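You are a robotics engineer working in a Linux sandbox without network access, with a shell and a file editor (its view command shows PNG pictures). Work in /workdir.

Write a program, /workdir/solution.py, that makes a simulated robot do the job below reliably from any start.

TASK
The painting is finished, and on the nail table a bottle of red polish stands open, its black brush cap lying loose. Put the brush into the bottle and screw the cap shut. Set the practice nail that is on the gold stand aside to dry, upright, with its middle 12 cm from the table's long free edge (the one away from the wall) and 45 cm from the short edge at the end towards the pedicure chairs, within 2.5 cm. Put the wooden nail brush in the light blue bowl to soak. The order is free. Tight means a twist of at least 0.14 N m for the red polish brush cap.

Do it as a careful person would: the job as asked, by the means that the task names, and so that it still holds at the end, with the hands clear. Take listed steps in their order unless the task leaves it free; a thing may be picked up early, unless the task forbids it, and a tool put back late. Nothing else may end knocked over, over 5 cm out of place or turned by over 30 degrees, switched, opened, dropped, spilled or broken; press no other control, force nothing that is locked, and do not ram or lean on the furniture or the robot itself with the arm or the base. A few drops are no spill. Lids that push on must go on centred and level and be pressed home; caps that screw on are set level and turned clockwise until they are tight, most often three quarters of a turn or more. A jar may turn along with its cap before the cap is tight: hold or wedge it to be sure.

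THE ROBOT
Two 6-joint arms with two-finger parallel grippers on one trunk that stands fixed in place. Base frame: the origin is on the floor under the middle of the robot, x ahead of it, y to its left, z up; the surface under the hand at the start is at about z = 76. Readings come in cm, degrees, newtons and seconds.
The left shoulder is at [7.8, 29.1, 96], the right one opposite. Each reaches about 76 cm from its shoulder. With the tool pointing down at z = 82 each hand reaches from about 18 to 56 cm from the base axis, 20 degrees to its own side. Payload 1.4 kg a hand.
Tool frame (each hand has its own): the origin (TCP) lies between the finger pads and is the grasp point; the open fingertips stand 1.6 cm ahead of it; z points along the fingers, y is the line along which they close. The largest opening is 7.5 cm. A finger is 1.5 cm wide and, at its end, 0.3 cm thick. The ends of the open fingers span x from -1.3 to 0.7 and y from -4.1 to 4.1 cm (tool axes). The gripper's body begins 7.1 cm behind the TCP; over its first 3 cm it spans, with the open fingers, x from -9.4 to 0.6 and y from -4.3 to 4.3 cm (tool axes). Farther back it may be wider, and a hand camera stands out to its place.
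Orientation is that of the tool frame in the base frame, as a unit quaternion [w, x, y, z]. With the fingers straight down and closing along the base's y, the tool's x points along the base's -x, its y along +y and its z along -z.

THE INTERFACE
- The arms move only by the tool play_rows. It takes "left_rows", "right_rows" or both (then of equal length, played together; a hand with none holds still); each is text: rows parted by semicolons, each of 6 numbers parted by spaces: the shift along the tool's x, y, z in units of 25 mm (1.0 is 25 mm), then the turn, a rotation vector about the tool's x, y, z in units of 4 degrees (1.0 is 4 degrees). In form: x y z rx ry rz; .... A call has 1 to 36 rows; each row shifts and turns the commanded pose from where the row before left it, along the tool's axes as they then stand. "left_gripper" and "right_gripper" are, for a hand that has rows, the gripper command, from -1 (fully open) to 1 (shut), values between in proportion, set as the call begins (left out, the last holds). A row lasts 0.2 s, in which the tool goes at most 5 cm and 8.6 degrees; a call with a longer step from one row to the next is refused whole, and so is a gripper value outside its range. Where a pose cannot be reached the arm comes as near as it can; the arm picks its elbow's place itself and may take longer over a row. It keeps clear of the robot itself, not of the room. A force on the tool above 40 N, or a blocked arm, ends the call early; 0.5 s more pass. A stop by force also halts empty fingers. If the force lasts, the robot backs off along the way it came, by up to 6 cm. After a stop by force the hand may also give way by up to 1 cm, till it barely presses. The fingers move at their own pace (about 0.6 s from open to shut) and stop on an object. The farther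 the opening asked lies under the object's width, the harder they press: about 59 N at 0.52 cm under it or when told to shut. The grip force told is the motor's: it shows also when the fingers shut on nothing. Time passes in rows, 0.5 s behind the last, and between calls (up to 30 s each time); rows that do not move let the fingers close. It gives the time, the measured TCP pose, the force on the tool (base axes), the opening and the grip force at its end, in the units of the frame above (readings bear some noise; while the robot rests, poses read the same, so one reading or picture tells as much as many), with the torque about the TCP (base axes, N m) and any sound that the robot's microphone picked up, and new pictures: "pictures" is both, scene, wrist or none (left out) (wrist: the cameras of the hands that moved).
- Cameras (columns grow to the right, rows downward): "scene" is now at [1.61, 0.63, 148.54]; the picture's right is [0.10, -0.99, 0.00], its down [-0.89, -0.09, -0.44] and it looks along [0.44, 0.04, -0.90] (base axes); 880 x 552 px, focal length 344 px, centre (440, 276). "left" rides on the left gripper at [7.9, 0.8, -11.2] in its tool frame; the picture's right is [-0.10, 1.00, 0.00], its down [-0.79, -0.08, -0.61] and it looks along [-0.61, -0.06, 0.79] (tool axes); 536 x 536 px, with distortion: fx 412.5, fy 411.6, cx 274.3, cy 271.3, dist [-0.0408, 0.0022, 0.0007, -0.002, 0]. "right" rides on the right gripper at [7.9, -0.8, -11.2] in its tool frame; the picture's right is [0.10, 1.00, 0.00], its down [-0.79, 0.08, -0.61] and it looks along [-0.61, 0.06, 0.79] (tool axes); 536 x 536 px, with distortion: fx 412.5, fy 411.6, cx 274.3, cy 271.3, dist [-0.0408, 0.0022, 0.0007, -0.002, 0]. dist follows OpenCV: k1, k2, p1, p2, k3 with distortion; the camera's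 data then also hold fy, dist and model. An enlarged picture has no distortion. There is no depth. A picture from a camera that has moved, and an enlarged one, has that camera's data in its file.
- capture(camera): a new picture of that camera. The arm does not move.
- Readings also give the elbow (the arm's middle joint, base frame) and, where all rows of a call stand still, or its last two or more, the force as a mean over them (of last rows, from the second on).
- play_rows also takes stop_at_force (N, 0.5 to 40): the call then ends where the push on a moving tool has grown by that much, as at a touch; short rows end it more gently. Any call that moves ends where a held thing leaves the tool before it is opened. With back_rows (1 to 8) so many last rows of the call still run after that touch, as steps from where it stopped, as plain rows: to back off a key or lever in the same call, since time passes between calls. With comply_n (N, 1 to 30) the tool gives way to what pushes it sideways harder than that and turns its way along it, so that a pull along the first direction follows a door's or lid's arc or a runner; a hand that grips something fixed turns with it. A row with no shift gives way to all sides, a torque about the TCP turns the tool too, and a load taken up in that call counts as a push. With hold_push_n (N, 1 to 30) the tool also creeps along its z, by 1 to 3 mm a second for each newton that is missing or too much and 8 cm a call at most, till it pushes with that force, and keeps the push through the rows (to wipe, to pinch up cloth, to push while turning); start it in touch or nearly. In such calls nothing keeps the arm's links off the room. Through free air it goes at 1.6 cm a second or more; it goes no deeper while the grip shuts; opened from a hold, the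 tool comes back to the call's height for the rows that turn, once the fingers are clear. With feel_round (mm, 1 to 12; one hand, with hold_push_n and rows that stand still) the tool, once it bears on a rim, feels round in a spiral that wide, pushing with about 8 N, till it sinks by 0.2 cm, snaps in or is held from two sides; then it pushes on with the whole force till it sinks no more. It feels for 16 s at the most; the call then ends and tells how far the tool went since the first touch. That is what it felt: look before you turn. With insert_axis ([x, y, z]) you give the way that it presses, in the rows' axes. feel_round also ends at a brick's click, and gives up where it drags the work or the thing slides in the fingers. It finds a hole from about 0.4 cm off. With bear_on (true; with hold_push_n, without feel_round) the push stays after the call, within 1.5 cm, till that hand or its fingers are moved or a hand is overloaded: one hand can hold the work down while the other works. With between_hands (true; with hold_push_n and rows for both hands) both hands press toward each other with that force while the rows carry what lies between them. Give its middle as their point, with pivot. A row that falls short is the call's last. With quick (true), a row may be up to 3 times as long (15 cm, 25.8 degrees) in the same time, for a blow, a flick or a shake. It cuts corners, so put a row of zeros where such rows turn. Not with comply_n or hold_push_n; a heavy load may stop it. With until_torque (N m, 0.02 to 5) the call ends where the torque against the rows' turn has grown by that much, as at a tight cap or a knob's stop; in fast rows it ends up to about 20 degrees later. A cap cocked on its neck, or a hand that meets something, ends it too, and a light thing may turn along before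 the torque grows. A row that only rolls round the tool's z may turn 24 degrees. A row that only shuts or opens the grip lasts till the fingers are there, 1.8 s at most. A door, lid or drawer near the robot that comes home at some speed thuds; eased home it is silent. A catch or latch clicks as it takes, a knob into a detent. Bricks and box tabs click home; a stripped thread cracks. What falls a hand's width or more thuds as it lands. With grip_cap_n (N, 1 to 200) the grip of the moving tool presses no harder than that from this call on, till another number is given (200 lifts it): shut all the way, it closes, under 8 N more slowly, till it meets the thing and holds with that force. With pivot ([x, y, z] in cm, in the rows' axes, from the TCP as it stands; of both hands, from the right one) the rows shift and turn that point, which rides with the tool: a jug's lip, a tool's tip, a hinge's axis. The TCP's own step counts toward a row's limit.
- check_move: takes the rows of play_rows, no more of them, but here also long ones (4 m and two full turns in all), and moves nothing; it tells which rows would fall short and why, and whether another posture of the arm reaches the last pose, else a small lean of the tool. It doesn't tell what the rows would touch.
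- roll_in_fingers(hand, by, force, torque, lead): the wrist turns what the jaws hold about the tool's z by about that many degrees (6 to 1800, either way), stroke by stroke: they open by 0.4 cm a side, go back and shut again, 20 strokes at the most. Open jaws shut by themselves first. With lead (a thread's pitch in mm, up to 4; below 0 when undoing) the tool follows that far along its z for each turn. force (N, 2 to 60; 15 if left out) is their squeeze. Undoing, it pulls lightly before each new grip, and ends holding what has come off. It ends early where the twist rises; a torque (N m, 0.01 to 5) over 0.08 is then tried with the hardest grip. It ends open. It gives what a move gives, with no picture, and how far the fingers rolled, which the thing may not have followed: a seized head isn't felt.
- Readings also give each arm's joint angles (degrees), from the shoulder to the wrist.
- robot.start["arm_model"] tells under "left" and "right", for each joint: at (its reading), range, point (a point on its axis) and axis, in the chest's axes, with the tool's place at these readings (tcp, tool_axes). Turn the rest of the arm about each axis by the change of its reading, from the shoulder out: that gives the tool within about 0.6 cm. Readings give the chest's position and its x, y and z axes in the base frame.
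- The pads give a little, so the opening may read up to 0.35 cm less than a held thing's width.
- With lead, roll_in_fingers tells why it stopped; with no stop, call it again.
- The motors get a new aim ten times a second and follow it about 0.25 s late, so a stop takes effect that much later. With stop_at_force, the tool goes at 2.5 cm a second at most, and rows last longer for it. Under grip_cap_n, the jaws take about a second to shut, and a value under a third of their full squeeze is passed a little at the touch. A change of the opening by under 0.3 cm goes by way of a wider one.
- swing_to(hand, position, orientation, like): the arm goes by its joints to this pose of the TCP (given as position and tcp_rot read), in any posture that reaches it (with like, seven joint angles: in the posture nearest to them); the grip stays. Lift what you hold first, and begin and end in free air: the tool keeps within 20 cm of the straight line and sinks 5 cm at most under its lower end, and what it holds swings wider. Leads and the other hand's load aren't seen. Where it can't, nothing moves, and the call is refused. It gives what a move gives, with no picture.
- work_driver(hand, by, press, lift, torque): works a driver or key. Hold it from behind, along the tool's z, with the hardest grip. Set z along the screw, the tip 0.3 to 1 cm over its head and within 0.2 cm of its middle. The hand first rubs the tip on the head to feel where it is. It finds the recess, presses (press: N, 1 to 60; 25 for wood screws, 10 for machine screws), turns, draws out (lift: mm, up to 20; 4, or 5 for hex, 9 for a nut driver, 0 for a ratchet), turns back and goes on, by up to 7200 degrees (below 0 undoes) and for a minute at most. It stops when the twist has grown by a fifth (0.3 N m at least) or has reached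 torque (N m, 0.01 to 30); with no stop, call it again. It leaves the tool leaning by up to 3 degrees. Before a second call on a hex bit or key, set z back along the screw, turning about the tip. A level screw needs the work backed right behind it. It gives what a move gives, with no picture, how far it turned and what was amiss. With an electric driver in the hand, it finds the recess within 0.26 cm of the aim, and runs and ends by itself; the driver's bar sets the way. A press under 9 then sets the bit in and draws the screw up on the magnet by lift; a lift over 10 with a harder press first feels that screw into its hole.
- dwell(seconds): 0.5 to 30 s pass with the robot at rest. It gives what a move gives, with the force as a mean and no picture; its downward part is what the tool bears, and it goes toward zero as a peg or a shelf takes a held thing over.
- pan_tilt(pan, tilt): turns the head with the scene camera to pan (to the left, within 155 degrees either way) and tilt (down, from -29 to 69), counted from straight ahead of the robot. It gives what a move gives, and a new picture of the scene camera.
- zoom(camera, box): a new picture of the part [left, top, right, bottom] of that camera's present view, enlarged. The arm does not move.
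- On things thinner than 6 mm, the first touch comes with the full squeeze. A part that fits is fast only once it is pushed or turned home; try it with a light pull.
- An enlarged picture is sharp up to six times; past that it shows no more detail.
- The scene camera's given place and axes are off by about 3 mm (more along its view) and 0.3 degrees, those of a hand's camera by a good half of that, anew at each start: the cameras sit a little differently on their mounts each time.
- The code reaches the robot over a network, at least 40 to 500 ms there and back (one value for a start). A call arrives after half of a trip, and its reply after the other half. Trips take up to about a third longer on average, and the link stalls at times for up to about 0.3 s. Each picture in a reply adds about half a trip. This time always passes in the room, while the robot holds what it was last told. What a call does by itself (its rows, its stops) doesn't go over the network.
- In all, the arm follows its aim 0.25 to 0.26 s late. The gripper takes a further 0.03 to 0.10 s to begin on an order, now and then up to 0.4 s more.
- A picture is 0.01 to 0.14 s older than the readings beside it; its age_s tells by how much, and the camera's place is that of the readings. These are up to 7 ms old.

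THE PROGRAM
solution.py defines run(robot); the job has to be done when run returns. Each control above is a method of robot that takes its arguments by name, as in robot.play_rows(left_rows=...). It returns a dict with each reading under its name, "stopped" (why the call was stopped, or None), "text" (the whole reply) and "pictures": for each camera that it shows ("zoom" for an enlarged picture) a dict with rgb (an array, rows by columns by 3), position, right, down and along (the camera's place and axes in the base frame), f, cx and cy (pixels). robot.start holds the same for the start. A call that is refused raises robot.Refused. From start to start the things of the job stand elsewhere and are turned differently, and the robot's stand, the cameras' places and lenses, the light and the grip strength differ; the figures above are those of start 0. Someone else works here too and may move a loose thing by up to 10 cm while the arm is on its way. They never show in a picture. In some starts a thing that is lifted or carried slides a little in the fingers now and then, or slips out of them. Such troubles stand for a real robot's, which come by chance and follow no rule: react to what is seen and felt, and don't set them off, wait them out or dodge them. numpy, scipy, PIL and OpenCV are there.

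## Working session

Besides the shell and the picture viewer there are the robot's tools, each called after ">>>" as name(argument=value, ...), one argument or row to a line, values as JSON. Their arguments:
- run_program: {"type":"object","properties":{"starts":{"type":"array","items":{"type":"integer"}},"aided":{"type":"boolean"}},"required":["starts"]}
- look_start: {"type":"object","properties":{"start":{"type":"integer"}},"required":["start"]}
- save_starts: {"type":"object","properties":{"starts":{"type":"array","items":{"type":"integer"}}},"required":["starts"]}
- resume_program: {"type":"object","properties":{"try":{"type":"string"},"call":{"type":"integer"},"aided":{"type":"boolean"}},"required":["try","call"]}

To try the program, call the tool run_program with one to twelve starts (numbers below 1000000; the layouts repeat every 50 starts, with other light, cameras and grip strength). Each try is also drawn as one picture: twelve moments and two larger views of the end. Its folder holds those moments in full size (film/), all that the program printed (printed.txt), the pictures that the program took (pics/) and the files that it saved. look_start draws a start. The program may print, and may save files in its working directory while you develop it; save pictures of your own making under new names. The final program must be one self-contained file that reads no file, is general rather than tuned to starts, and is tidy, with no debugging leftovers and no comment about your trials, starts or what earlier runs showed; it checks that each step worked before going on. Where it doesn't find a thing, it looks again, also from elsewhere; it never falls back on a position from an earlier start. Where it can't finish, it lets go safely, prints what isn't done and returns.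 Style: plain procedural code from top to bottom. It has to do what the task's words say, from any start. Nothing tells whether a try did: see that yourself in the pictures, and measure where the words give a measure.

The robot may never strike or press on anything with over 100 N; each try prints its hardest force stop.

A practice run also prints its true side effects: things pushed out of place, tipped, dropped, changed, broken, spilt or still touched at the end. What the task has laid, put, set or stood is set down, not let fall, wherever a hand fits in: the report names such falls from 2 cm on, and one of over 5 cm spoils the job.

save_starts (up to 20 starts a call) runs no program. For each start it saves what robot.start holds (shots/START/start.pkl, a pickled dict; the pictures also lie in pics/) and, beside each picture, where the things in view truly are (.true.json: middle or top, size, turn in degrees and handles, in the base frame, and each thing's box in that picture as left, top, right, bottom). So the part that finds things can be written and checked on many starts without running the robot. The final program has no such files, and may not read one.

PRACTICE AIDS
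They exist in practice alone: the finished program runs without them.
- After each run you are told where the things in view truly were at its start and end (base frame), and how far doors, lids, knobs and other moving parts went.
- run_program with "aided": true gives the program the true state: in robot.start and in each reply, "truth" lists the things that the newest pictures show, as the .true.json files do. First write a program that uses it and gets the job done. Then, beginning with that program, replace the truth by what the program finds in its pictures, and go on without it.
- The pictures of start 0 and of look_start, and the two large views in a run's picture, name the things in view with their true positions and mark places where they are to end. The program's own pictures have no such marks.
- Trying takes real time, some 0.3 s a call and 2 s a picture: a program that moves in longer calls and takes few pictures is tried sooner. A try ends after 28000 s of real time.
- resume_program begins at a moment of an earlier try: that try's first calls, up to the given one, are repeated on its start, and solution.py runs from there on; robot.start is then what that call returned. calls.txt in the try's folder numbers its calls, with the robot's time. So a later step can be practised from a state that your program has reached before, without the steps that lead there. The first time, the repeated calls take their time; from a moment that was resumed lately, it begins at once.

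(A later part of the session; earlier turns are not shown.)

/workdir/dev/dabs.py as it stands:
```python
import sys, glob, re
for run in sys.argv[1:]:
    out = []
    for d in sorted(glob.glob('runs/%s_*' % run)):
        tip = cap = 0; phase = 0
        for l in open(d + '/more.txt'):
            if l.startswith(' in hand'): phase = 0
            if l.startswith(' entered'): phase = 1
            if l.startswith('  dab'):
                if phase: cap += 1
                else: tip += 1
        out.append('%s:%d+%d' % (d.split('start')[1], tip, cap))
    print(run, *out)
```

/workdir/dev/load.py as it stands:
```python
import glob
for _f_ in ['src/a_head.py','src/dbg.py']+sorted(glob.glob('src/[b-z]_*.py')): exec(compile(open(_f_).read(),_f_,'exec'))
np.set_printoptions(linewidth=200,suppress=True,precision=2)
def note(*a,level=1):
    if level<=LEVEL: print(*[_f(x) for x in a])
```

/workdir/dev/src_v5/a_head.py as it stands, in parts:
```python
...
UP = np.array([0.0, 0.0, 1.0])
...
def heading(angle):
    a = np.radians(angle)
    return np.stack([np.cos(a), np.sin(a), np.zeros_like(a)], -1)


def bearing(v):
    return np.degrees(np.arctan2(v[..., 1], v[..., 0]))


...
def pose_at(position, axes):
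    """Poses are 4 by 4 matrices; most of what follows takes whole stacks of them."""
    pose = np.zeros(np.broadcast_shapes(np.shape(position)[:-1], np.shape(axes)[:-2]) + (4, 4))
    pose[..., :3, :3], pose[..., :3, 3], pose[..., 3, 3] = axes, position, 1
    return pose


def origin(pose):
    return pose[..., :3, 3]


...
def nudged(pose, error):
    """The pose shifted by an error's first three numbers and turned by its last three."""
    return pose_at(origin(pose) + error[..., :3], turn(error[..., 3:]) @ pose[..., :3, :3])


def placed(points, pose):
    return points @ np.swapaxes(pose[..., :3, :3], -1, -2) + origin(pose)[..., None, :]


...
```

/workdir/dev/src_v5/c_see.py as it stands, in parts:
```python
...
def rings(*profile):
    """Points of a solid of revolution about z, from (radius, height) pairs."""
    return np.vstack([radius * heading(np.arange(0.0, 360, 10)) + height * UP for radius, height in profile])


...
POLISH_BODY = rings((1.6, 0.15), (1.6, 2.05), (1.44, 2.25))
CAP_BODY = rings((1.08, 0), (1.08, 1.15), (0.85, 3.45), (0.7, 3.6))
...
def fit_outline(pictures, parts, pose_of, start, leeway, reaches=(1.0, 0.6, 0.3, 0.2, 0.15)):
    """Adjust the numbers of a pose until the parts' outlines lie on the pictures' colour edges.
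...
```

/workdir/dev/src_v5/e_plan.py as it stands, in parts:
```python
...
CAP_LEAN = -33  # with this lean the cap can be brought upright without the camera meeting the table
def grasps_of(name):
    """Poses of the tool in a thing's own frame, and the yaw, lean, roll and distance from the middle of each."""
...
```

>>> run_program(
  starts=[1049,2011,2014,2023,2012,2025,2026,2028,2035,2030],
  aided=true,
)

```text
start 1049: the program ran to its end; ended at 292 s after 166 calls; force stops 0; side effects: none; picture: runs/066_start1049/film.png
truly, at the start (base frame, cm): red polish middle [45.8, 8.9, 78.4], turned 114.0 degrees; practice nail on the gold stand middle [57.5, -15.7, 77.3], turned 4.0 degrees; nail table top [65.5, -7.5, 76.0], turned 0.0 degrees; nail brush middle [65.8, 8.5, 77.7], turned -132.0 degrees; soak bowl middle [42.0, -22.9, 78.8], turned 176.0 degrees; red polish brush cap middle [45.3, -10.1, 77.1], turned 0.0 degrees; pink polish brush cap middle [60.0, 0.0, 80.2], turned -90.0 degrees; pink polish middle [60.0, 0.0, 78.4], turned -90.0 degrees
truly, at the end (base frame, cm): red polish middle [45.9, 9.3, 78.4], turned 114.0 degrees; practice nail on the gold stand middle [57.5, -15.7, 77.3], turned 4.0 degrees; nail table top [65.5, -7.5, 76.0], turned 0.0 degrees; nail brush middle [65.8, 8.5, 77.7], turned -132.0 degrees; soak bowl middle [42.0, -22.9, 78.8], turned 176.0 degrees
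truly, parts that move: nail lamp key slides from 0 (shut) to 2 (open) mm: -0 at the start, -0 to -0 on the way, -0 at the end
cap on

start 2011: the program ran to its end; ended at 238 s after 168 calls; force stops 0; side effects: none; picture: runs/066_start2011/film.png
truly, at the start (base frame, cm): red polish middle [40.7, 17.9, 78.4], turned -7.0 degrees; practice nail on the gold stand middle [56.1, 4.4, 77.3], turned 132.0 degrees; nail table top [65.8, 12.7, 76.0], turned 45.0 degrees; nail brush middle [33.7, 29.5, 77.7], turned 12.0 degrees; soak bowl middle [60.9, -22.9, 78.8], turned -10.0 degrees; pink polish brush cap middle [56.6, 14.1, 80.2], turned -45.0 degrees; pink polish middle [56.6, 14.1, 78.4], turned -45.0 degrees; red polish brush cap middle [53.3, -3.4, 77.1], turned 45.0 degrees; nail lamp middle [56.6, 42.4, 80.8], turned 45.0 degrees; yellow hand towel middle [28.7, 54.4, 76.3], its own corners [[28.3, 32.9, 76.3], [48.7, 52.5, 76.3], [29.5, 73.9, 76.3], [9.1, 54.3, 76.3]], 100% lying open; coral polish brush cap middle [65.8, 13.4, 80.2], turned -25.0 degrees; coral polish middle [65.8, 13.4, 78.4], turned -25.0 degrees
truly, at the end (base frame, cm): red polish middle [40.8, 18.3, 78.4], turned -7.0 degrees; practice nail on the gold stand middle [56.1, 4.4, 77.3], turned 132.0 degrees; nail table top [65.8, 12.7, 76.0], turned 45.0 degrees; nail brush middle [33.7, 29.5, 77.7], turned 12.0 degrees; soak bowl middle [60.9, -22.9, 78.8], turned -10.0 degrees
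truly, parts that move: nail lamp key slides from 0 (shut) to 2 (open) mm: -0 at the start, -0 to -0 on the way, -0 at the end; massage lotion pump slides from 0 (shut) to 13 (open) mm: -0 at the start, -0 to -0 on the way, -0 at the end
cap on

start 2014: the program ran to its end; ended at 238 s after 155 calls; force stops 0; side effects: none; picture: runs/066_start2014/film.png
truly, at the start (base frame, cm): red polish middle [54.6, 4.6, 78.4], turned 93.0 degrees; practice nail on the gold stand middle [62.9, -16.3, 77.3], turned 0.0 degrees; nail table top [65.5, -7.5, 76.0], turned 0.0 degrees; nail brush middle [65.9, 15.6, 77.7], turned 50.0 degrees; soak bowl middle [45.6, -18.9, 78.8], turned -112.0 degrees; red polish brush cap middle [45.0, -8.5, 77.1], turned 1.0 degrees; pink polish brush cap middle [60.0, 0.0, 80.2], turned -90.0 degrees; pink polish middle [60.0, 0.0, 78.4], turned -90.0 degrees; practice nail on the grey stand middle [59.7, -23.5, 77.3], turned 0.0 degrees; coral polish brush cap middle [66.0, -7.0, 80.2], turned -70.0 degrees
truly, at the end (base frame, cm): red polish middle [55.3, 3.9, 78.4], turned 94.0 degrees; practice nail on the gold stand middle [62.9, -16.3, 77.3], turned 0.0 degrees; nail table top [65.5, -7.5, 76.0], turned 0.0 degrees; nail brush middle [65.9, 15.6, 77.7], turned 50.0 degrees; soak bowl middle [45.6, -18.9, 78.8], turned -112.0 degrees
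truly, parts that move: nail lamp key slides from 0 (shut) to 2 (open) mm: -0 at the start, -0 to -0 on the way, -0 at the end
cap on

start 2023: the program ran to its end; ended at 162 s after 119 calls; force stops 0; side effects: none; picture: runs/066_start2023/film.png
truly, at the start (base frame, cm): red polish middle [46.3, 15.2, 78.4], turned 154.0 degrees; practice nail on the gold stand middle [61.3, -4.3, 77.3], turned -40.0 degrees; nail table top [70.5, -2.5, 76.0], turned 0.0 degrees; nail brush middle [61.6, 32.1, 77.7], turned 89.0 degrees; soak bowl middle [44.3, -26.1, 78.8], turned 82.0 degrees; red polish brush cap middle [50.3, -5.1, 77.1], turned 0.0 degrees; pink polish brush cap middle [65.0, 5.0, 80.2], turned -90.0 degrees
truly, at the end (base frame, cm): red polish middle [46.5, 15.5, 78.4], turned 154.0 degrees; practice nail on the gold stand middle [61.3, -4.3, 77.3], turned -40.0 degrees; nail table top [70.5, -2.5, 76.0], turned 0.0 degrees; nail brush middle [61.6, 32.1, 77.7], turned 89.0 degrees; soak bowl middle [44.3, -26.1, 78.8], turned 82.0 degrees
truly, parts that move: nail lamp key slides from 0 (shut) to 2 (open) mm: -0 at the start, -0 to -0 on the way, -0 at the end
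cap on

start 2012: the program ran to its end; ended at 300 s after 170 calls; force stops 0; side effects: none; picture: runs/066_start2012/film.png
truly, at the start (base frame, cm): red polish middle [50.6, -4.5, 78.4], turned -13.0 degrees; practice nail on the gold stand middle [64.0, -15.0, 77.3], turned -123.0 degrees; nail table top [70.5, -12.5, 76.0], turned 0.0 degrees; nail brush middle [61.3, 3.0, 77.7], turned -42.0 degrees; soak bowl middle [48.6, -34.2, 78.8], turned 102.0 degrees; red polish brush cap middle [50.3, -15.1, 77.1], turned 0.0 degrees; practice nail on the grey stand middle [64.7, -28.5, 77.3], turned 0.0 degrees; pink polish brush cap middle [65.0, -5.0, 80.2], turned -90.0 degrees; practice nail on the black stand middle [65.9, -36.0, 77.3], turned 0.0 degrees; pink polish middle [65.0, -5.0, 78.4], turned -90.0 degrees; coral polish brush cap middle [71.0, -12.0, 80.2], turned -70.0 degrees
truly, at the end (base frame, cm): red polish middle [50.9, -4.5, 78.4], turned -14.0 degrees; practice nail on the gold stand middle [64.0, -15.0, 77.3], turned -123.0 degrees; nail table top [70.5, -12.5, 76.0], turned 0.0 degrees; nail brush middle [61.3, 3.0, 77.7], turned -42.0 degrees; soak bowl middle [48.6, -34.2, 78.8], turned 102.0 degrees
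truly, parts that move: nail lamp key slides from 0 (shut) to 2 (open) mm: -0 at the start, -0 to -0 on the way, -0 at the end
cap on

start 2025: the program ran to its end; ended at 155 s after 116 calls; force stops 0; side effects: none; picture: runs/066_start2025/film.png
truly, at the start (base frame, cm): red polish middle [34.3, 1.4, 78.4], turned -25.0 degrees; practice nail on the gold stand middle [51.5, -7.3, 77.3], turned -88.0 degrees; nail table top [60.5, -7.5, 76.0], turned 0.0 degrees; nail brush middle [41.1, 13.1, 77.7], turned 96.0 degrees; soak bowl middle [42.0, -30.2, 78.8], turned 7.0 degrees; red polish brush cap middle [40.3, -10.1, 77.1], turned 0.0 degrees; pink polish brush cap middle [55.0, 0.0, 80.2], turned -90.0 degrees; pink polish middle [55.0, 0.0, 78.4], turned -90.0 degrees; coral polish brush cap middle [61.0, -7.0, 80.2], turned -70.0 degrees; practice nail on the grey stand middle [54.7, -23.5, 77.3], turned 0.0 degrees; coral polish middle [61.0, -7.0, 78.4], turned -70.0 degrees; practice nail on the black stand middle [55.9, -31.0, 77.3], turned 0.0 degrees
truly, at the end (base frame, cm): red polish middle [35.2, 2.0, 78.4], turned -26.0 degrees; practice nail on the gold stand middle [51.5, -7.3, 77.3], turned -88.0 degrees; nail table top [60.5, -7.5, 76.0], turned 0.0 degrees; nail brush middle [41.1, 13.1, 77.7], turned 96.0 degrees; soak bowl middle [42.0, -30.2, 78.8], turned 7.0 degrees
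truly, parts that move: nail lamp key slides from 0 (shut) to 2 (open) mm: -0 at the start, -0 to -0 on the way, -0 at the end
cap on

start 2026: the program ran to its end; ended at 206 s after 122 calls; force stops 0; side effects: none; picture: runs/066_start2026/film.png
truly, at the start (base frame, cm): red polish middle [44.7, 10.0, 78.4], turned -17.0 degrees; practice nail on the gold stand middle [62.5, -0.9, 77.3], turned 23.0 degrees; nail table top [70.5, -2.5, 76.0], turned 0.0 degrees; nail brush middle [55.2, 20.6, 77.7], turned -166.0 degrees; soak bowl middle [45.6, -25.3, 78.8], turned -78.0 degrees; red polish brush cap middle [50.3, -5.1, 77.1], turned 0.0 degrees; pink polish brush cap middle [65.0, 5.0, 80.2], turned -90.0 degrees; pink polish middle [65.0, 5.0, 78.4], turned -90.0 degrees
truly, at the end (base frame, cm): red polish middle [44.9, 10.3, 78.4], turned -17.0 degrees; practice nail on the gold stand middle [62.5, -0.9, 77.3], turned 23.0 degrees; nail table top [70.5, -2.5, 76.0], turned 0.0 degrees; nail brush middle [55.2, 20.6, 77.7], turned -166.0 degrees; soak bowl middle [45.6, -25.3, 78.8], turned -78.0 degrees
truly, parts that move: nail lamp key slides from 0 (shut) to 2 (open) mm: -0 at the start, -0 to -0 on the way, -0 at the end
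cap on

start 2028: the program ran to its end; ended at 131 s after 92 calls; force stops 0; side effects: none; picture: runs/066_start2028/film.png
truly, at the start (base frame, cm): red polish middle [33.9, -6.3, 78.4], turned 85.0 degrees; practice nail on the gold stand middle [55.9, -21.6, 77.3], turned -172.0 degrees; nail table top [60.5, -12.5, 76.0], turned 0.0 degrees; nail brush middle [63.1, -3.1, 77.7], turned -10.0 degrees; soak bowl middle [40.2, -39.6, 78.8], turned -28.0 degrees; red polish brush cap middle [40.3, -15.1, 77.1], turned 0.0 degrees; pink polish brush cap middle [55.0, -5.0, 80.2], turned -90.0 degrees; practice nail on the grey stand middle [54.7, -28.5, 77.3], turned 0.0 degrees; pink polish middle [55.0, -5.0, 78.4], turned -90.0 degrees; practice nail on the black stand middle [55.9, -36.0, 77.3], turned 0.0 degrees; coral polish brush cap middle [61.0, -12.0, 80.2], turned -70.0 degrees; coral polish middle [61.0, -12.0, 78.4], turned -70.0 degrees; practice nail on the green stand middle [65.0, -25.0, 77.3], turned 0.0 degrees
truly, at the end (base frame, cm): red polish middle [34.1, -6.2, 78.4], turned 85.0 degrees; practice nail on the gold stand middle [55.9, -21.6, 77.3], turned -172.0 degrees; nail table top [60.5, -12.5, 76.0], turned 0.0 degrees; nail brush middle [63.1, -3.1, 77.7], turned -10.0 degrees; soak bowl middle [40.2, -39.6, 78.8], turned -28.0 degrees
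truly, parts that move: nail lamp key slides from 0 (shut) to 2 (open) mm: -0 at the start, -0 to -0 on the way, -0 at the end
cap on

start 2035: the program ran to its end; ended at 273 s after 181 calls; force stops 0; side effects: none; picture: runs/066_start2035/film.png
truly, at the start (base frame, cm): red polish middle [46.0, 12.9, 78.4], turned -169.0 degrees; practice nail on the gold stand middle [56.4, 3.0, 77.3], turned 49.0 degrees; nail table top [65.8, 12.7, 76.0], turned 45.0 degrees; nail brush middle [54.2, 20.7, 77.7], turned -115.0 degrees; soak bowl middle [62.6, -22.0, 78.8], turned -141.0 degrees; pink polish brush cap middle [56.6, 14.1, 80.2], turned -45.0 degrees; pink polish middle [56.6, 14.1, 78.4], turned -45.0 degrees; nail lamp key middle [53.7, 39.6, 85.9], slid to -0.0 (shut 0.0, open 0.2); red polish brush cap middle [53.3, -3.4, 77.1], turned 45.0 degrees; coral polish brush cap middle [65.8, 13.4, 80.2], turned -25.0 degrees; coral polish middle [65.8, 13.4, 78.4], turned -25.0 degrees; nail lamp middle [56.6, 42.4, 80.8], turned 45.0 degrees
truly, at the end (base frame, cm): red polish middle [46.0, 13.1, 78.4], turned -169.0 degrees; practice nail on the gold stand middle [56.4, 3.0, 77.3], turned 49.0 degrees; nail table top [65.8, 12.7, 76.0], turned 45.0 degrees; nail brush middle [48.8, 25.6, 77.7], turned -115.0 degrees; soak bowl middle [62.6, -22.0, 78.8], turned -141.0 degrees
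truly, parts that move: nail lamp key slides from 0 (shut) to 2 (open) mm: -0 at the start, -0 to -0 on the way, -0 at the end; massage lotion pump slides from 0 (shut) to 13 (open) mm: -0 at the start, -0 to -0 on the way, -0 at the end
cap on

start 2030: the program ran to its end; ended at 228 s after 124 calls; force stops 0; side effects: none; picture: runs/066_start2030/film.png
truly, at the start (base frame, cm): red polish middle [35.4, 16.3, 78.4], turned -131.0 degrees; practice nail on the gold stand middle [63.5, -0.6, 77.3], turned 69.0 degrees; nail table top [65.8, 12.7, 76.0], turned 45.0 degrees; nail brush middle [50.4, 28.3, 77.7], turned -105.0 degrees; soak bowl middle [58.8, -24.5, 78.8], turned 44.0 degrees; pink polish brush cap middle [56.6, 14.1, 80.2], turned -45.0 degrees; pink polish middle [56.6, 14.1, 78.4], turned -45.0 degrees; nail lamp middle [56.6, 42.4, 80.8], turned 45.0 degrees; red polish brush cap middle [53.3, -3.4, 77.1], turned 45.0 degrees; coral polish brush cap middle [65.8, 13.4, 80.2], turned -25.0 degrees; yellow hand towel middle [28.7, 54.4, 76.3], its own corners [[28.3, 32.9, 76.3], [48.7, 52.5, 76.3], [29.5, 73.9, 76.3], [9.1, 54.3, 76.3]], 100% lying open; coral polish middle [65.8, 13.4, 78.4], turned -25.0 degrees; white buffer block middle [72.8, 26.1, 77.2], turned 70.0 degrees
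truly, at the end (base frame, cm): red polish middle [35.6, 16.7, 78.4], turned -130.0 degrees; practice nail on the gold stand middle [63.5, -0.6, 77.3], turned 69.0 degrees; nail table top [65.8, 12.7, 76.0], turned 45.0 degrees; nail brush middle [50.4, 28.3, 77.7], turned -105.0 degrees; soak bowl middle [58.8, -24.5, 78.8], turned 44.0 degrees
truly, parts that move: nail lamp key slides from 0 (shut) to 2 (open) mm: -0 at the start, -0 to -0 on the way, -0 at the end; massage lotion pump slides from 0 (shut) to 13 (open) mm: -0 at the start, -0 to -0 on the way, -0 at the end
cap on
```

```bash
cd /workdir; python3 dev/dabs.py 059 066; for d in runs/066*; do echo "== $d"; grep -E "^ in hand" $d/more.txt | sed 's/\[(.*, \([0-9]*\))\]/true \1/' | cut -c1-150;  grep -E "^  dab" $d/more.txt | head -1 | cut -c1-110; done;  grep -E "^  dab|sight" runs/066_start2035/more.txt | cut -c1-120
```

```text
059 1049:3+1 2004:1+3 2011:1+1 2012:1+4 2013:1+1 2014:1+2 2019:1+1 2023:1+2
066 1049:3+9 2011:8+5 2012:1+12 2014:3+7 2023:1+1 2025:1+1 2026:1+2 2028:1+2 2030:1+1 2035:5+10
== runs/066_start1049
 in hand [-0.34 -0.38 -0.04 1.63 -0.13 -1.51] [0.27 0.48 0.83 0.33] tilt 95.05 low 1.65 true 96
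 in hand [0.07 -0.08 0.16 -0.4 0.43 0.98] [0.62 0.75 0.83 0.64] tilt 1.16 low 1.72 true 2
  dab 0 [0. 0.] [0. 0.15 4.27] [0.12 0.27 3.55] true depth -0.16 side 0.38 z 84.3 tilts 2 0 at 45.8 8.9
== runs/066_start2011
 in hand [-0.26 -0.1 0.08 0.36 0.1 -0.34] [0.58 0.75 0.83 0.47] tilt 95.37 low 1.76 true 95
 in hand [0. 0.06 -0.03 -0.23 -0.22 -0.12] [0.59 0.75 0.81 0.41] tilt 0.32 low 1.81 true 1
  dab 0 [0. 0.] [-0.16 -0.09 3.92] [-0.01 0.28 3.62] true depth -0.16 side 0.23 z 84.3 tilts 1 0 at 40.7 17.9
== runs/066_start2012
 in hand [-0.29 -0.02 0.2 -0.28 -0.06 0.34] [0.31 0.73 0.83 0.48] tilt 95.38 low 1.85 true 96
 in hand [-0.06 -0.09 0.09 -0.06 -0.37 0.23] [0.58 0.75 0.81 0.19] tilt 0.26 low 1.93 true 1
  dab 0 [0. 0.] [-0.02 0.08 4.03] [-0.01 -0.08 2.46] true depth -0.28 side -0.12 z 83.1 tilts 1 1 at 50.6 -4.5
== runs/066_start2014
 in hand [-0.42 -0.03 -0.2 0.79 -2.69 -0.38] [0.16 0.48 0.61 0.19] tilt 92.39 low 2.21 true 91
 in hand [-0.12 0.09 -0. 1.1 -0.92 -0.53] [0.22 0.75 0.83 0.3] tilt 1.56 low 2.32 true 5
  dab 0 [0. 0.] [-0.02 -0.06 4.11] [0.46 -0.25 3.92] true depth 0.61 side 0.28 z 84.3 tilts 3 3 at 54.7 4.5
== runs/066_start2023
 in hand [-0.11 0.14 0.07 0.88 -3.19 -1.01] [0.42 0.75 0.83 0.42] tilt 91.71 low 2.70 true 91
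 in hand [0.08 -0.14 -0.02 0.27 -0.96 0.13] [0.56 0.75 0.81 0.69] tilt 0.83 low 3.01 true 0
  dab 0 [0. 0.] [0.14 -0.16 4.12] [0.16 -0.11 2.94] true depth 0.00 side 0.00 z 83.6 tilts 1 0 at 46.3 15.2
== runs/066_start2025
 in hand [-0.1 0.09 -0.08 -1.41 0.36 1.25] [0.28 0.75 0.83 0.41] tilt 95.97 low 1.77 true 96
 in hand [-0.01 -0.05 -0.02 0.57 -0.67 -0.54] [0.59 0.75 0.81 0.5] tilt 0.68 low 1.92 true 1
  dab 0 [0. 0.] [-0.03 0.11 4.05] [-0.05 0.03 2.92] true depth -0.08 side -0.06 z 83.5 tilts 1 0 at 34.3 1.4
== runs/066_start2026
 in hand [-0.14 -0.02 -0. 0.35 -0.67 -0.5] [0.45 0.75 0.83 0.58] tilt 94.78 low 2.02 true 95
 in hand [-0.05 0.11 0.04 -0.21 -0.08 -0.07] [0.59 0.75 0.81 0.64] tilt 0.49 low 2.01 true 1
  dab 0 [0. 0.] [0.06 -0.01 4.15] [-0.02 0.02 2.43] true depth -0.11 side 0.08 z 83.0 tilts 1 0 at 44.7 10.0
== runs/066_start2028
 in hand [-0.01 0.1 0.15 -0.43 0.65 0.5] [0.52 0.75 0.83 0.47] tilt 96.23 low 1.90 true 96
 in hand [-0.01 -0.14 0.04 0.51 -0.39 -0.19] [0.28 0.56 0.41 0.5] tilt 0.71 low 2.01 true 0
  dab 0 [0. 0.] [0. 0.07 3.96] [0.08 -0.02 3.01] true depth -0.09 side -0.20 z 83.7 tilts 0 0 at 33.9 -6.3
== runs/066_start2030
 in hand [-0.12 0.04 0.15 -0.3 -0.37 0.2] [0.42 0.75 0.83 0.52] tilt 94.83 low 2.06 true 95
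 in hand [-0.08 0.06 0.11 -0.23 0.35 0.22] [0.64 0.75 0.83 0.5] tilt 0.91 low 1.95 true 1
  dab 0 [0. 0.] [0.12 -0.11 4.21] [0.1 -0.09 2.83] true depth -0.07 side 0.08 z 83.4 tilts 0 0 at 35.4 16.3
== runs/066_start2035
 in hand [0.13 -0.02 0.09 -0.12 1.06 0.01] [0.58 0.75 0.83 0.5] tilt 96.21 low 1.89 true 96
 in hand [-0.01 0.06 -0.1 -0.38 -0.55 0.32] [0.64 0.75 0.83 0.52] tilt 0.59 low 1.98 true 1
  dab 0 [0. 0.] [0.21 0.22 4.58] [0.2 0.4 3.54] true depth 0.00 side 0.50 z 84.3 tilts 2 0 at 46.0 12.9
 sight [0.02 0.07 0.04] [0.55] [-5.95 -0.39 8.09]
  dab 0 [0. 0.] [0.21 0.22 4.58] [0.2 0.4 3.54] true depth 0.00 side 0.50 z 84.3 tilts 2 0 at 46.0 12.9
  dab 1 [-0.03 0.] [-0.09 0.06 4.24] [-0.03 0.11 3.56] true depth -0.30 side 0.20 z 84.3 tilts 1 0 at 46.0 12.9
  dab 2 [0.2 -0.03] [0.15 0.01 3.91] [0.25 0.18 3.59] true depth 0.00 side 0.20 z 84.3 tilts 1 0 at 46.0 12.9
  dab 3 [-0.28 -0.03] [-0.32 -0.03 3.86] [-0.33 0. 3.58] true depth -0.50 side 0.00 z 84.3 tilts 1 0 at 46.0 12.9
  dab 4 [0.07 -0.1] [0.07 -0.19 3.97] [0.17 -0.19 2.72] true depth -0.10 side -0.10 z 83.4 tilts 1 0 at 46.0 12.9
 sight [-0.01 -0.01 -0.05] [0.47] [-0.38 -0.07 7.75]
  dab 0 [0. 0.] [0.21 0.26 1.48] [0.27 0.22 0.46] true depth 0.00 side 0.30 z 81.1 tilts 1 0 at 46.0 12.9
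  dab 1 [0. 0.] [0.04 0. 1.09] [0.13 0.2 0.49] true depth -0.10 side 0.20 z 81.1 tilts 1 0 at 46.0 12.9
  dab 2 [-0.05 -0.03] [-0.16 -0.07 0.86] [-0.09 -0.07 0.44] true depth -0.40 side 0.00 z 81.1 tilts 1 0 at 46.0 12.9
  dab 3 [0.05 -0.05] [-0.03 -0.18 0.79] [0.08 0.04 0.47] true depth -0.20 side 0.10 z 81.1 tilts 1 0 at 46.0 12.9
  dab 4 [-0.1 0.07] [-0.09 0.09 0.8] [-0.04 0.22 0.52] true depth -0.20 side 0.20 z 81.2 tilts 1 0 at 45.9 12.9
 sight [0. 0.02 0.08] [0.56] [-0.59 -0.05 7.25]
  dab 0 [0. 0.] [0.12 0.24 1.47] [0.12 0.24 0.44] true depth 0.00 side 0.30 z 81.1 tilts 1 0 at 45.9 12.9
  dab 1 [0. 0.] [-0.06 0.05 0.89] [0.09 0.08 0.53] true depth -0.10 side 0.10 z 81.2 tilts 1 0 at 45.9 12.9
  dab 2 [-0.1 -0.03] [-0.06 -0.05 1.11] [-0.1 0.01 0.43] true depth -0.20 side 0.00 z 81.1 tilts 1 0 at 45.9 12.9
  dab 3 [0.15 -0.03] [-0.01 -0.07 0.6] [0.19 0.22 0.66] true depth 0.00 side 0.30 z 81.4 tilts 2 0 at 45.9 12.9
  dab 4 [0.12 -0.07] [0.09 -0.03 1.14] [0.13 -0.06 -0.11] true depth 0.00 side 0.00 z 80.6 tilts 1 1 at 45.9 12.9
```

```bash
cd /workdir; cat > dev/t_depth.py <<'EOF'
exec(open('dev/load.py').read())
import sys, re
for run in sys.argv[1:]:
  A=[]
  for d in sorted(glob.glob('runs/%s_*'%run)):
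    f=sorted(glob.glob(d+'/sight*.pkl'),key=lambda s:int(re.findall(r'sight(\d+)',s)[0]))[0]
    picture,tool,load,foot,truth=pickle.load(open(f,'rb'))
    fw=heading(bearing(tool[:3,2]))[:2]; sd=tool[:2,1]
    E={}; k=-1
    for l in open(d+'/more.txt'):
        if l.startswith(' sight'): k+=1
        m=re.match(r'  dab \d+ \[.*?\] \[.*?\] \[(.*?)\] true depth (\S+) side (\S+) z (\S+) tilts (\d+) (\d+)',l)
        if m and int(m[6])<=1:
            b=np.array(m[1].split(),float); E.setdefault(k,[]).append([float(m[2])-b[:2]@fw,float(m[3])-b[:2]@sd])
    g,kk=grasps_of('cap'); g=g[(kk==[180,CAP_LEAN,0,0]).all(1)][0]
    inh=(origin(load['pose'])-origin(np.linalg.inv(g)))@[-0.53,0,0.85]
    print(d[5:],'inhand depth %.2f'%inh,*['| %s n=%d'%(np.mean(v,0),len(v)) for v in E.values()])
    A.append([np.mean(E.get(0,[[np.nan]*2]),0),np.mean(E.get(1,[[np.nan]*2]),0)])
  print(np.nanmean(A,0).ravel(),np.nanstd(A,0).ravel())
EOF
python3 dev/t_depth.py 057 059 066; python3 dev/t_cap2.py runs/066_start2014/cap*.pkl runs/066_start2012/cap*.pkl runs/066_start2028/cap*.pkl
```

```text
057_start1049 inhand depth -0.03 | [-0.32  0.24] n=2 | [-0.16  0.18] n=5 | [-0.04  0.11] n=1
057_start2004 inhand depth -0.19 | [-0.23  0.19] n=1 | [-0.17 -0.03] n=4 | [-0.06  0.01] n=4
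057_start2011 inhand depth 0.06 | [-0.2   0.08] n=3 | [-0.05 -0.  ] n=3
057_start2012 inhand depth 0.35 | [-0.12  0.16] n=4 | [-0.21  0.05] n=3 | [-0.14  0.07] n=6
057_start2013 inhand depth -0.05 | [-0.05 -0.01] n=1 | [-0.01 -0.18] n=1
057_start2014 inhand depth 0.23 | [0.08 0.21] n=1
057_start2019 inhand depth 0.08 | [-0.17 -0.05] n=2 | [-0.26 -0.04] n=2 | [-0.07  0.05] n=1
057_start2023 inhand depth 0.08 | [-0.04  0.23] n=4 | [-0.05  0.07] n=1
[-0.13  0.13 -0.13  0.01] [0.12 0.11 0.09 0.1 ]
059_start1049 inhand depth -0.04 | [-0.15 -0.01] n=3
059_start2004 inhand depth -0.04 | [-0.05 -0.03] n=1 | [-0.08  0.01] n=3
059_start2011 inhand depth 0.16 | [-0.27 -0.09] n=1
059_start2012 inhand depth 0.30 | [0.03 0.07] n=1 | [0.01 0.  ] n=3
059_start2013 inhand depth -0.00 | [-0.11 -0.08] n=1
059_start2014 inhand depth 0.24 | [ 0.23 -0.05] n=1
059_start2019 inhand depth 0.12 | [-0.11  0.02] n=1 | [-0.03 -0.09] n=1
059_start2023 inhand depth 0.17 | [0.03 0.03] n=1 | [ 0.12 -0.05] n=2
[-0.05 -0.02  0.   -0.03] [0.14 0.05 0.07 0.04]
066_start1049 inhand depth 0.15 | [-0.19  0.09] n=3 | [-0.16  0.12] n=5 | [-0.07  0.09] n=3
066_start2011 inhand depth 0.21 | [-0.24 -0.03] n=8 | [-0.27 -0.09] n=4
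066_start2012 inhand depth 0.33 | [-0.3  -0.04] n=1 | [-0.18 -0.01] n=4 | [-0.15  0.05] n=7
066_start2014 inhand depth 0.12 | [0.24 0.03] n=2 | [-0.17 -0.03] n=3 | [-0.04  0.07] n=1
066_start2023 inhand depth 0.20 | [-0.12  0.15] n=1 | [-0.09 -0.  ] n=1
066_start2025 inhand depth -0.02 | [-0.08 -0.12] n=1 | [-0.04 -0.  ] n=1
066_start2026 inhand depth 0.09 | [-0.09  0.06] n=1 | [-0.07 -0.01] n=2
066_start2028 inhand depth 0.11 | [-0.07 -0.12] n=1 | [ 0.15 -0.05] n=1
066_start2030 inhand depth 0.20 | [-0.07  0.21] n=1 | [-0.08  0.  ] n=1
066_start2035 inhand depth -0.03 | [-0.23  0.06] n=5 | [-0.25  0.04] n=5 | [-0.15  0.04] n=5
[-0.12  0.03 -0.12 -0.  ] [0.14 0.1  0.12 0.05]
066_start2014/cap137.pkl [-0.39 -0.04 -0.19  0.74 -3.84 -0.42] [0.16 0.62 0.44 0.2 ] tilt 91.2 old 93.1 lean -31.8 old -30.0 true 91 dtip -0.02 drim -0.03
066_start2014/cap150.pkl [-0.07  0.09 -0.02  1.1  -2.45 -0.57] [0.22 0.83 0.73 0.3 ] tilt 2.8 old 0.9 lean -33.1 old -31.3 true 5 dtip 0.09 drim -0.01
066_start2012/cap160.pkl [-0.26 -0.02  0.2  -0.27 -1.37  0.3 ] [0.31 0.83 0.72 0.48] tilt 94.1 old 95.2 lean -29.4 old -28.2 true 96 dtip -0.04 drim -0.04
066_start2012/cap179.pkl [-0.02 -0.09  0.1  -0.   -1.75  0.26] [0.58 0.81 0.73 0.22] tilt 1.6 old 0.6 lean -29.8 old -28.5 true 1 dtip 0.16 drim 0.09
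066_start2028/cap83.pkl [ 0.02  0.1   0.16 -0.42 -0.55  0.52] [0.5  0.83 0.73 0.48] tilt 95.0 old 95.9 lean -28.5 old -27.7 true 96 dtip 0.02 drim 0.01
066_start2028/cap94.pkl [ 0.03 -0.14  0.03  0.48 -1.77 -0.17] [0.3  0.41 0.56 0.5 ] tilt 2.1 old 0.6 lean -29.1 old -26.4 true 0 dtip 0.18 drim 0.03
```

View /workdir/pics/a.png

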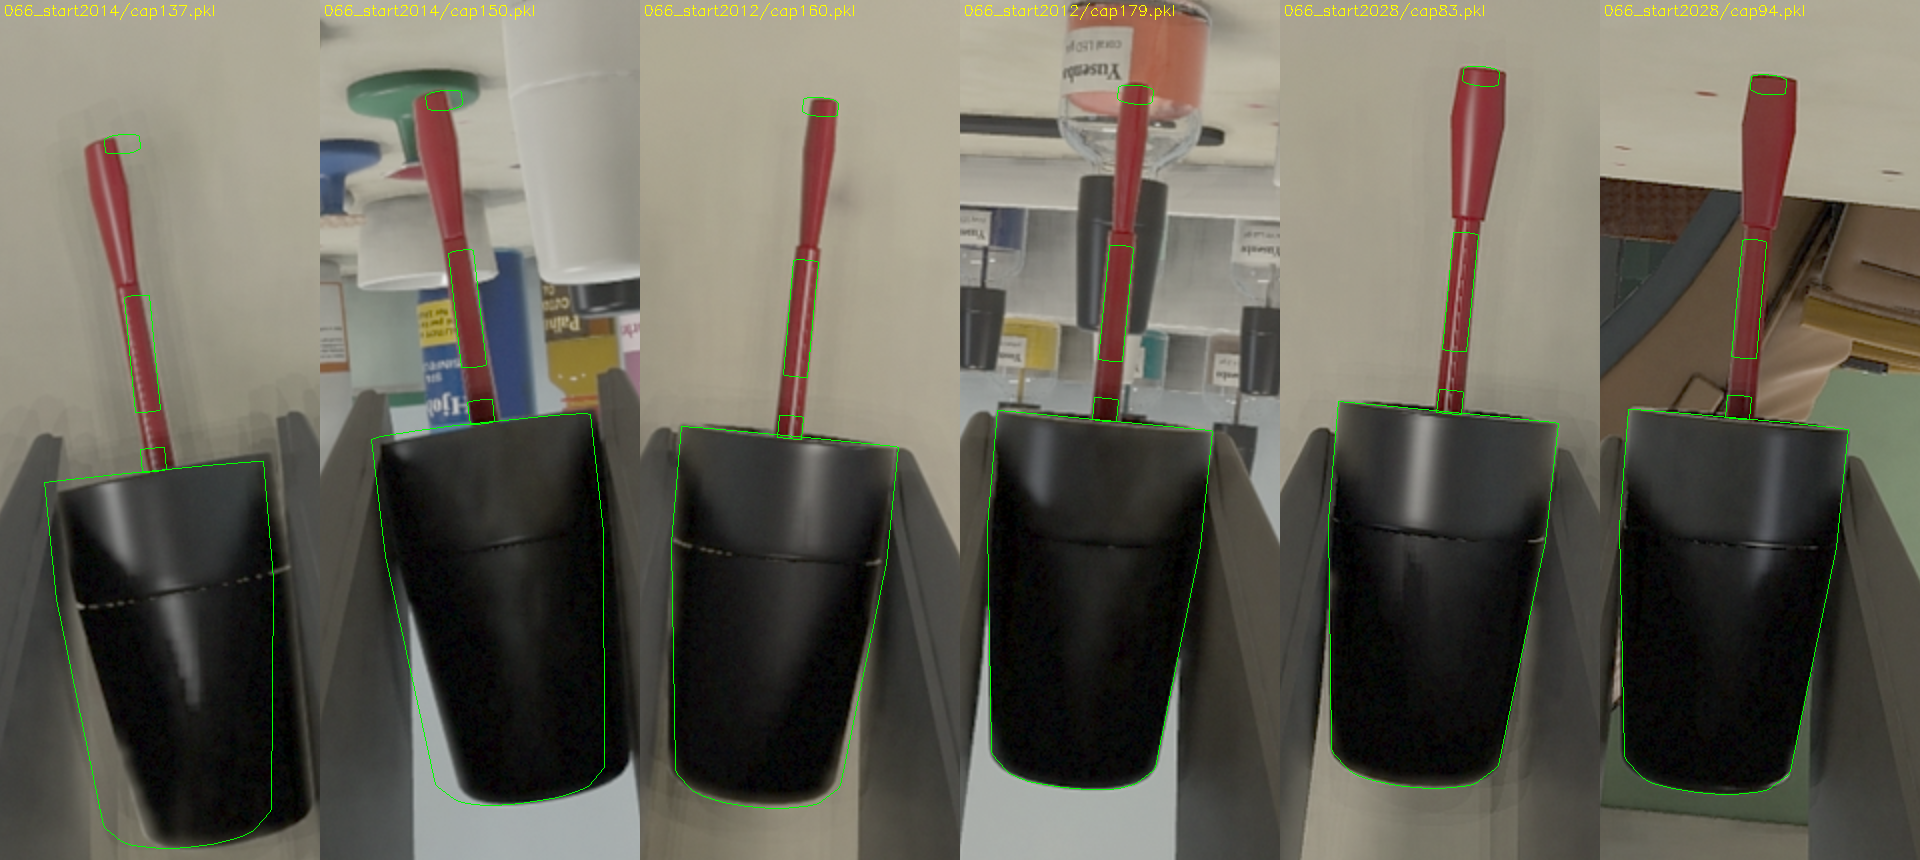

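```bash
cd /workdir; cat > dev/t_depth2.py <<'EOF'
exec(open('dev/load.py').read())
import sys, re
from multiprocessing import Pool
num=lambda s:int(re.findall(r'(\d+)\.pkl',s)[0])
def ld(f):
    x=pickle.load(open(f,'rb')); x[0]['colours']=x[0]['colours'].astype(np.float32); return x
def capfit(picture,tool,held,L,lee,cols):
    cap=tool@held
    rim = 1.05 * heading(bearing((picture["position"] - origin(cap)) @ cap[:3, :3]))
    parts = [(c, CAP_BODY) for c in cols]+[ ("reddish", rim + rings((0.11, 0), (0.11, -0.2))),("reddish", rings((0.12, -0.6), (0.12, -1.7))), ("reddish", rings((0.17, 0.1-L), (0.17, -L)))]
    n,s=fit_outline([picture], parts, lambda n: tool@nudged(np.eye(4),n)@held, np.zeros(6), lee,(1.0, 0.6, 0.3, 0.2, 0.12, 0.08, 0.06))
    return nudged(np.eye(4),n)@held
CV=[(3.13,[.5,.3,.5,8,10,8],['black']),(3.13,[.5,.3,.5,8,10,8],['black','dark']),(3.13,[.15,.3,.15,8,10,8],['black']),(3.13,[.3,.3,.08,8,10,8],['black'])]
PV=[([.3,.3,.3],.6),([1,1,.3],.6),([1,1,.1],1),([.3,.3,.1],1),([.15,.15,.3],.6)]
def one(d):
    caps=sorted(glob.glob(d+'/cap*.pkl'),key=num)[:2]; C=[ld(f) for f in caps]
    helds=[]; tl=[]
    for v in CV:
        h=C[0][2]; t=[]
        for p,tool,_,tr in C:
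            h=capfit(p,tool,h,*v); t.append(np.degrees(np.arccos((tool@h)[2,2]))-tr[0][4])
        helds.append(h); tl.append(t)
    out=[]
    for f in sorted(glob.glob(d+'/sight*.pkl'),key=num)[:2]:
        p,tool,load,foot,tr=ld(f)
        fw=heading(bearing(tool[:3,2])); ax=np.stack([fw,np.cross(UP,fw),UP])
        rel=np.array(tr[0][:3])-tr[1][:3]+[0,0,2.43]
        row=[]
        for lee,k in PV:
            found,sh=fit_outline([p], [("reddish", POLISH_BODY)], lambda point: pose_at(point, np.eye(3)), foot,lee, (0.8, 0.5, 0.3, 0.2, 0.12, 0.08))
            found=foot+(found-foot)*[1,1,k]
            row.append([ax@(rel-(placed(np.array([[0,0,.23]]),tool@h)[0]-found)) for h in helds])
        out.append(row)
    return np.array(out),tl
if __name__=='__main__':
    D=[d for r in sys.argv[1:] for d in sorted(glob.glob('runs/%s_*'%r))]
    with Pool(8) as p: R=p.map(one,D)
    E=np.array([r[0] for r in R]); T=np.array([r[1] for r in R])
    for c,v in enumerate(CV):
        print(v,'tilt err',T[:,c].mean(0),T[:,c].std(0))
        for k,pv in enumerate(PV): print('   ',pv,'outlook',E[:,0,k,c].mean(0),E[:,0,k,c].std(0),'entered',E[:,1,k,c].mean(0),E[:,1,k,c].std(0))
EOF
python3 dev/t_depth2.py 066; python3 dev/t_depth2.py 057 059
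```

```text
(3.13, [0.5, 0.3, 0.5, 8, 10, 8], ['black']) tilt err [-0.08 -0.11] [0.73 0.53]
    ([0.3, 0.3, 0.3], 0.6) outlook [ 0.02 -0.05  0.06] [0.15 0.12 0.12] entered [ 0.01 -0.    0.04] [0.16 0.06 0.09]
    ([1, 1, 0.3], 0.6) outlook [ 0.15 -0.06  0.03] [0.14 0.1  0.13] entered [ 0.06 -0.01  0.04] [0.18 0.06 0.08]
    ([1, 1, 0.1], 1) outlook [ 0.19 -0.06  0.03] [0.3  0.11 0.15] entered [-0.06 -0.02  0.06] [0.18 0.06 0.09]
    ([0.3, 0.3, 0.1], 1) outlook [ 0.05 -0.05  0.05] [0.18 0.11 0.15] entered [-0.03 -0.    0.05] [0.17 0.06 0.09]
    ([0.15, 0.15, 0.3], 0.6) outlook [-0.02 -0.07  0.06] [0.16 0.18 0.12] entered [0.01 0.   0.04] [0.17 0.06 0.09]
(3.13, [0.5, 0.3, 0.5, 8, 10, 8], ['black', 'dark']) tilt err [-0.15 -0.05] [0.67 0.56]
    ([0.3, 0.3, 0.3], 0.6) outlook [ 0.02 -0.05  0.06] [0.15 0.12 0.12] entered [ 0.01 -0.    0.04] [0.16 0.06 0.09]
    ([1, 1, 0.3], 0.6) outlook [ 0.16 -0.06  0.03] [0.14 0.1  0.13] entered [ 0.07 -0.01  0.04] [0.18 0.06 0.08]
    ([1, 1, 0.1], 1) outlook [ 0.19 -0.06  0.03] [0.3  0.11 0.15] entered [-0.05 -0.02  0.05] [0.18 0.06 0.1 ]
    ([0.3, 0.3, 0.1], 1) outlook [ 0.06 -0.05  0.04] [0.18 0.11 0.15] entered [-0.03 -0.    0.05] [0.17 0.06 0.09]
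    ([0.15, 0.15, 0.3], 0.6) outlook [-0.01 -0.07  0.06] [0.15 0.18 0.12] entered [0.02 0.   0.04] [0.17 0.06 0.09]
(3.13, [0.15, 0.3, 0.15, 8, 10, 8], ['black']) tilt err [-1.24  0.77] [2.63 2.28]
    ([0.3, 0.3, 0.3], 0.6) outlook [ 0.01 -0.05  0.07] [0.1  0.13 0.1 ] entered [ 0.   -0.    0.06] [0.14 0.06 0.06]
    ([1, 1, 0.3], 0.6) outlook [ 0.14 -0.06  0.05] [0.16 0.11 0.11] entered [ 0.05 -0.01  0.06] [0.19 0.06 0.05]
    ([1, 1, 0.1], 1) outlook [ 0.18 -0.06  0.04] [0.25 0.12 0.13] entered [-0.07 -0.02  0.07] [0.16 0.06 0.07]
    ([0.3, 0.3, 0.1], 1) outlook [ 0.04 -0.05  0.06] [0.11 0.12 0.13] entered [-0.04 -0.    0.06] [0.13 0.07 0.06]
    ([0.15, 0.15, 0.3], 0.6) outlook [-0.02 -0.07  0.08] [0.1  0.19 0.1 ] entered [0.   0.   0.06] [0.13 0.07 0.06]
(3.13, [0.3, 0.3, 0.08, 8, 10, 8], ['black']) tilt err [ 0.06 -0.12] [1.19 0.73]
    ([0.3, 0.3, 0.3], 0.6) outlook [-0.02 -0.06  0.06] [0.11 0.13 0.12] entered [-0.03 -0.    0.04] [0.14 0.06 0.08]
    ([1, 1, 0.3], 0.6) outlook [ 0.12 -0.06  0.03] [0.16 0.11 0.12] entered [ 0.03 -0.01  0.04] [0.19 0.06 0.07]
    ([1, 1, 0.1], 1) outlook [ 0.15 -0.06  0.03] [0.26 0.12 0.14] entered [-0.09 -0.02  0.06] [0.15 0.06 0.09]
    ([0.3, 0.3, 0.1], 1) outlook [ 0.01 -0.06  0.05] [0.12 0.12 0.14] entered [-0.07 -0.    0.05] [0.13 0.07 0.09]
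    ([0.15, 0.15, 0.3], 0.6) outlook [-0.05 -0.07  0.06] [0.11 0.19 0.11] entered [-0.02  0.    0.04] [0.14 0.07 0.08]
(3.13, [0.5, 0.3, 0.5, 8, 10, 8], ['black']) tilt err [-0.51 -0.25] [0.5  1.04]
    ([0.3, 0.3, 0.3], 0.6) outlook [ 0.13 -0.02  0.05] [0.16 0.07 0.08] entered [0.13 0.02 0.04] [0.1  0.06 0.08]
    ([1, 1, 0.3], 0.6) outlook [ 0.24 -0.01  0.02] [0.15 0.07 0.07] entered [0.21 0.02 0.02] [0.16 0.06 0.08]
    ([1, 1, 0.1], 1) outlook [ 0.21 -0.01  0.03] [0.17 0.07 0.08] entered [0.13 0.01 0.04] [0.15 0.06 0.09]
    ([0.3, 0.3, 0.1], 1) outlook [ 0.15 -0.02  0.04] [0.17 0.07 0.08] entered [0.12 0.02 0.04] [0.12 0.06 0.08]
    ([0.15, 0.15, 0.3], 0.6) outlook [ 0.09 -0.04  0.05] [0.17 0.06 0.08] entered [0.12 0.03 0.04] [0.12 0.06 0.09]
(3.13, [0.5, 0.3, 0.5, 8, 10, 8], ['black', 'dark']) tilt err [-0.64 -0.37] [0.4  1.01]
    ([0.3, 0.3, 0.3], 0.6) outlook [ 0.14 -0.02  0.04] [0.16 0.07 0.08] entered [0.15 0.02 0.04] [0.1  0.06 0.08]
    ([1, 1, 0.3], 0.6) outlook [ 0.25 -0.01  0.02] [0.14 0.07 0.07] entered [0.23 0.02 0.02] [0.16 0.06 0.08]
    ([1, 1, 0.1], 1) outlook [ 0.22 -0.01  0.03] [0.16 0.07 0.08] entered [0.14 0.01 0.03] [0.15 0.07 0.09]
    ([0.3, 0.3, 0.1], 1) outlook [ 0.16 -0.02  0.04] [0.17 0.07 0.08] entered [0.14 0.02 0.04] [0.11 0.06 0.08]
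    ([0.15, 0.15, 0.3], 0.6) outlook [ 0.11 -0.04  0.05] [0.17 0.06 0.08] entered [0.13 0.03 0.04] [0.12 0.06 0.08]
(3.13, [0.15, 0.3, 0.15, 8, 10, 8], ['black']) tilt err [-1.05  0.28] [2.15 1.63]
    ([0.3, 0.3, 0.3], 0.6) outlook [ 0.05 -0.03  0.06] [0.27 0.07 0.1 ] entered [0.05 0.01 0.05] [0.22 0.06 0.1 ]
    ([1, 1, 0.3], 0.6) outlook [ 0.16 -0.02  0.04] [0.23 0.07 0.09] entered [0.13 0.01 0.04] [0.23 0.06 0.1 ]
    ([1, 1, 0.1], 1) outlook [ 0.12 -0.02  0.04] [0.27 0.07 0.1 ] entered [0.04 0.   0.05] [0.25 0.07 0.1 ]
    ([0.3, 0.3, 0.1], 1) outlook [ 0.07 -0.03  0.06] [0.27 0.07 0.1 ] entered [0.04 0.01 0.05] [0.24 0.06 0.1 ]
    ([0.15, 0.15, 0.3], 0.6) outlook [ 0.01 -0.05  0.07] [0.28 0.06 0.1 ] entered [0.04 0.02 0.06] [0.24 0.06 0.1 ]
(3.13, [0.3, 0.3, 0.08, 8, 10, 8], ['black']) tilt err [0.22 0.65] [1.19 1.56]
    ([0.3, 0.3, 0.3], 0.6) outlook [-0.   -0.03  0.06] [0.26 0.07 0.09] entered [0.   0.01 0.06] [0.22 0.06 0.09]
    ([1, 1, 0.3], 0.6) outlook [ 0.11 -0.02  0.04] [0.23 0.07 0.08] entered [0.08 0.01 0.04] [0.23 0.06 0.09]
    ([1, 1, 0.1], 1) outlook [ 0.07 -0.02  0.05] [0.26 0.07 0.09] entered [-0.    0.    0.05] [0.25 0.07 0.09]
    ([0.3, 0.3, 0.1], 1) outlook [ 0.02 -0.03  0.06] [0.27 0.07 0.09] entered [-0.01  0.01  0.06] [0.23 0.06 0.09]
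    ([0.15, 0.15, 0.3], 0.6) outlook [-0.04 -0.05  0.07] [0.27 0.06 0.09] entered [-0.01  0.02  0.06] [0.23 0.06 0.09]
```

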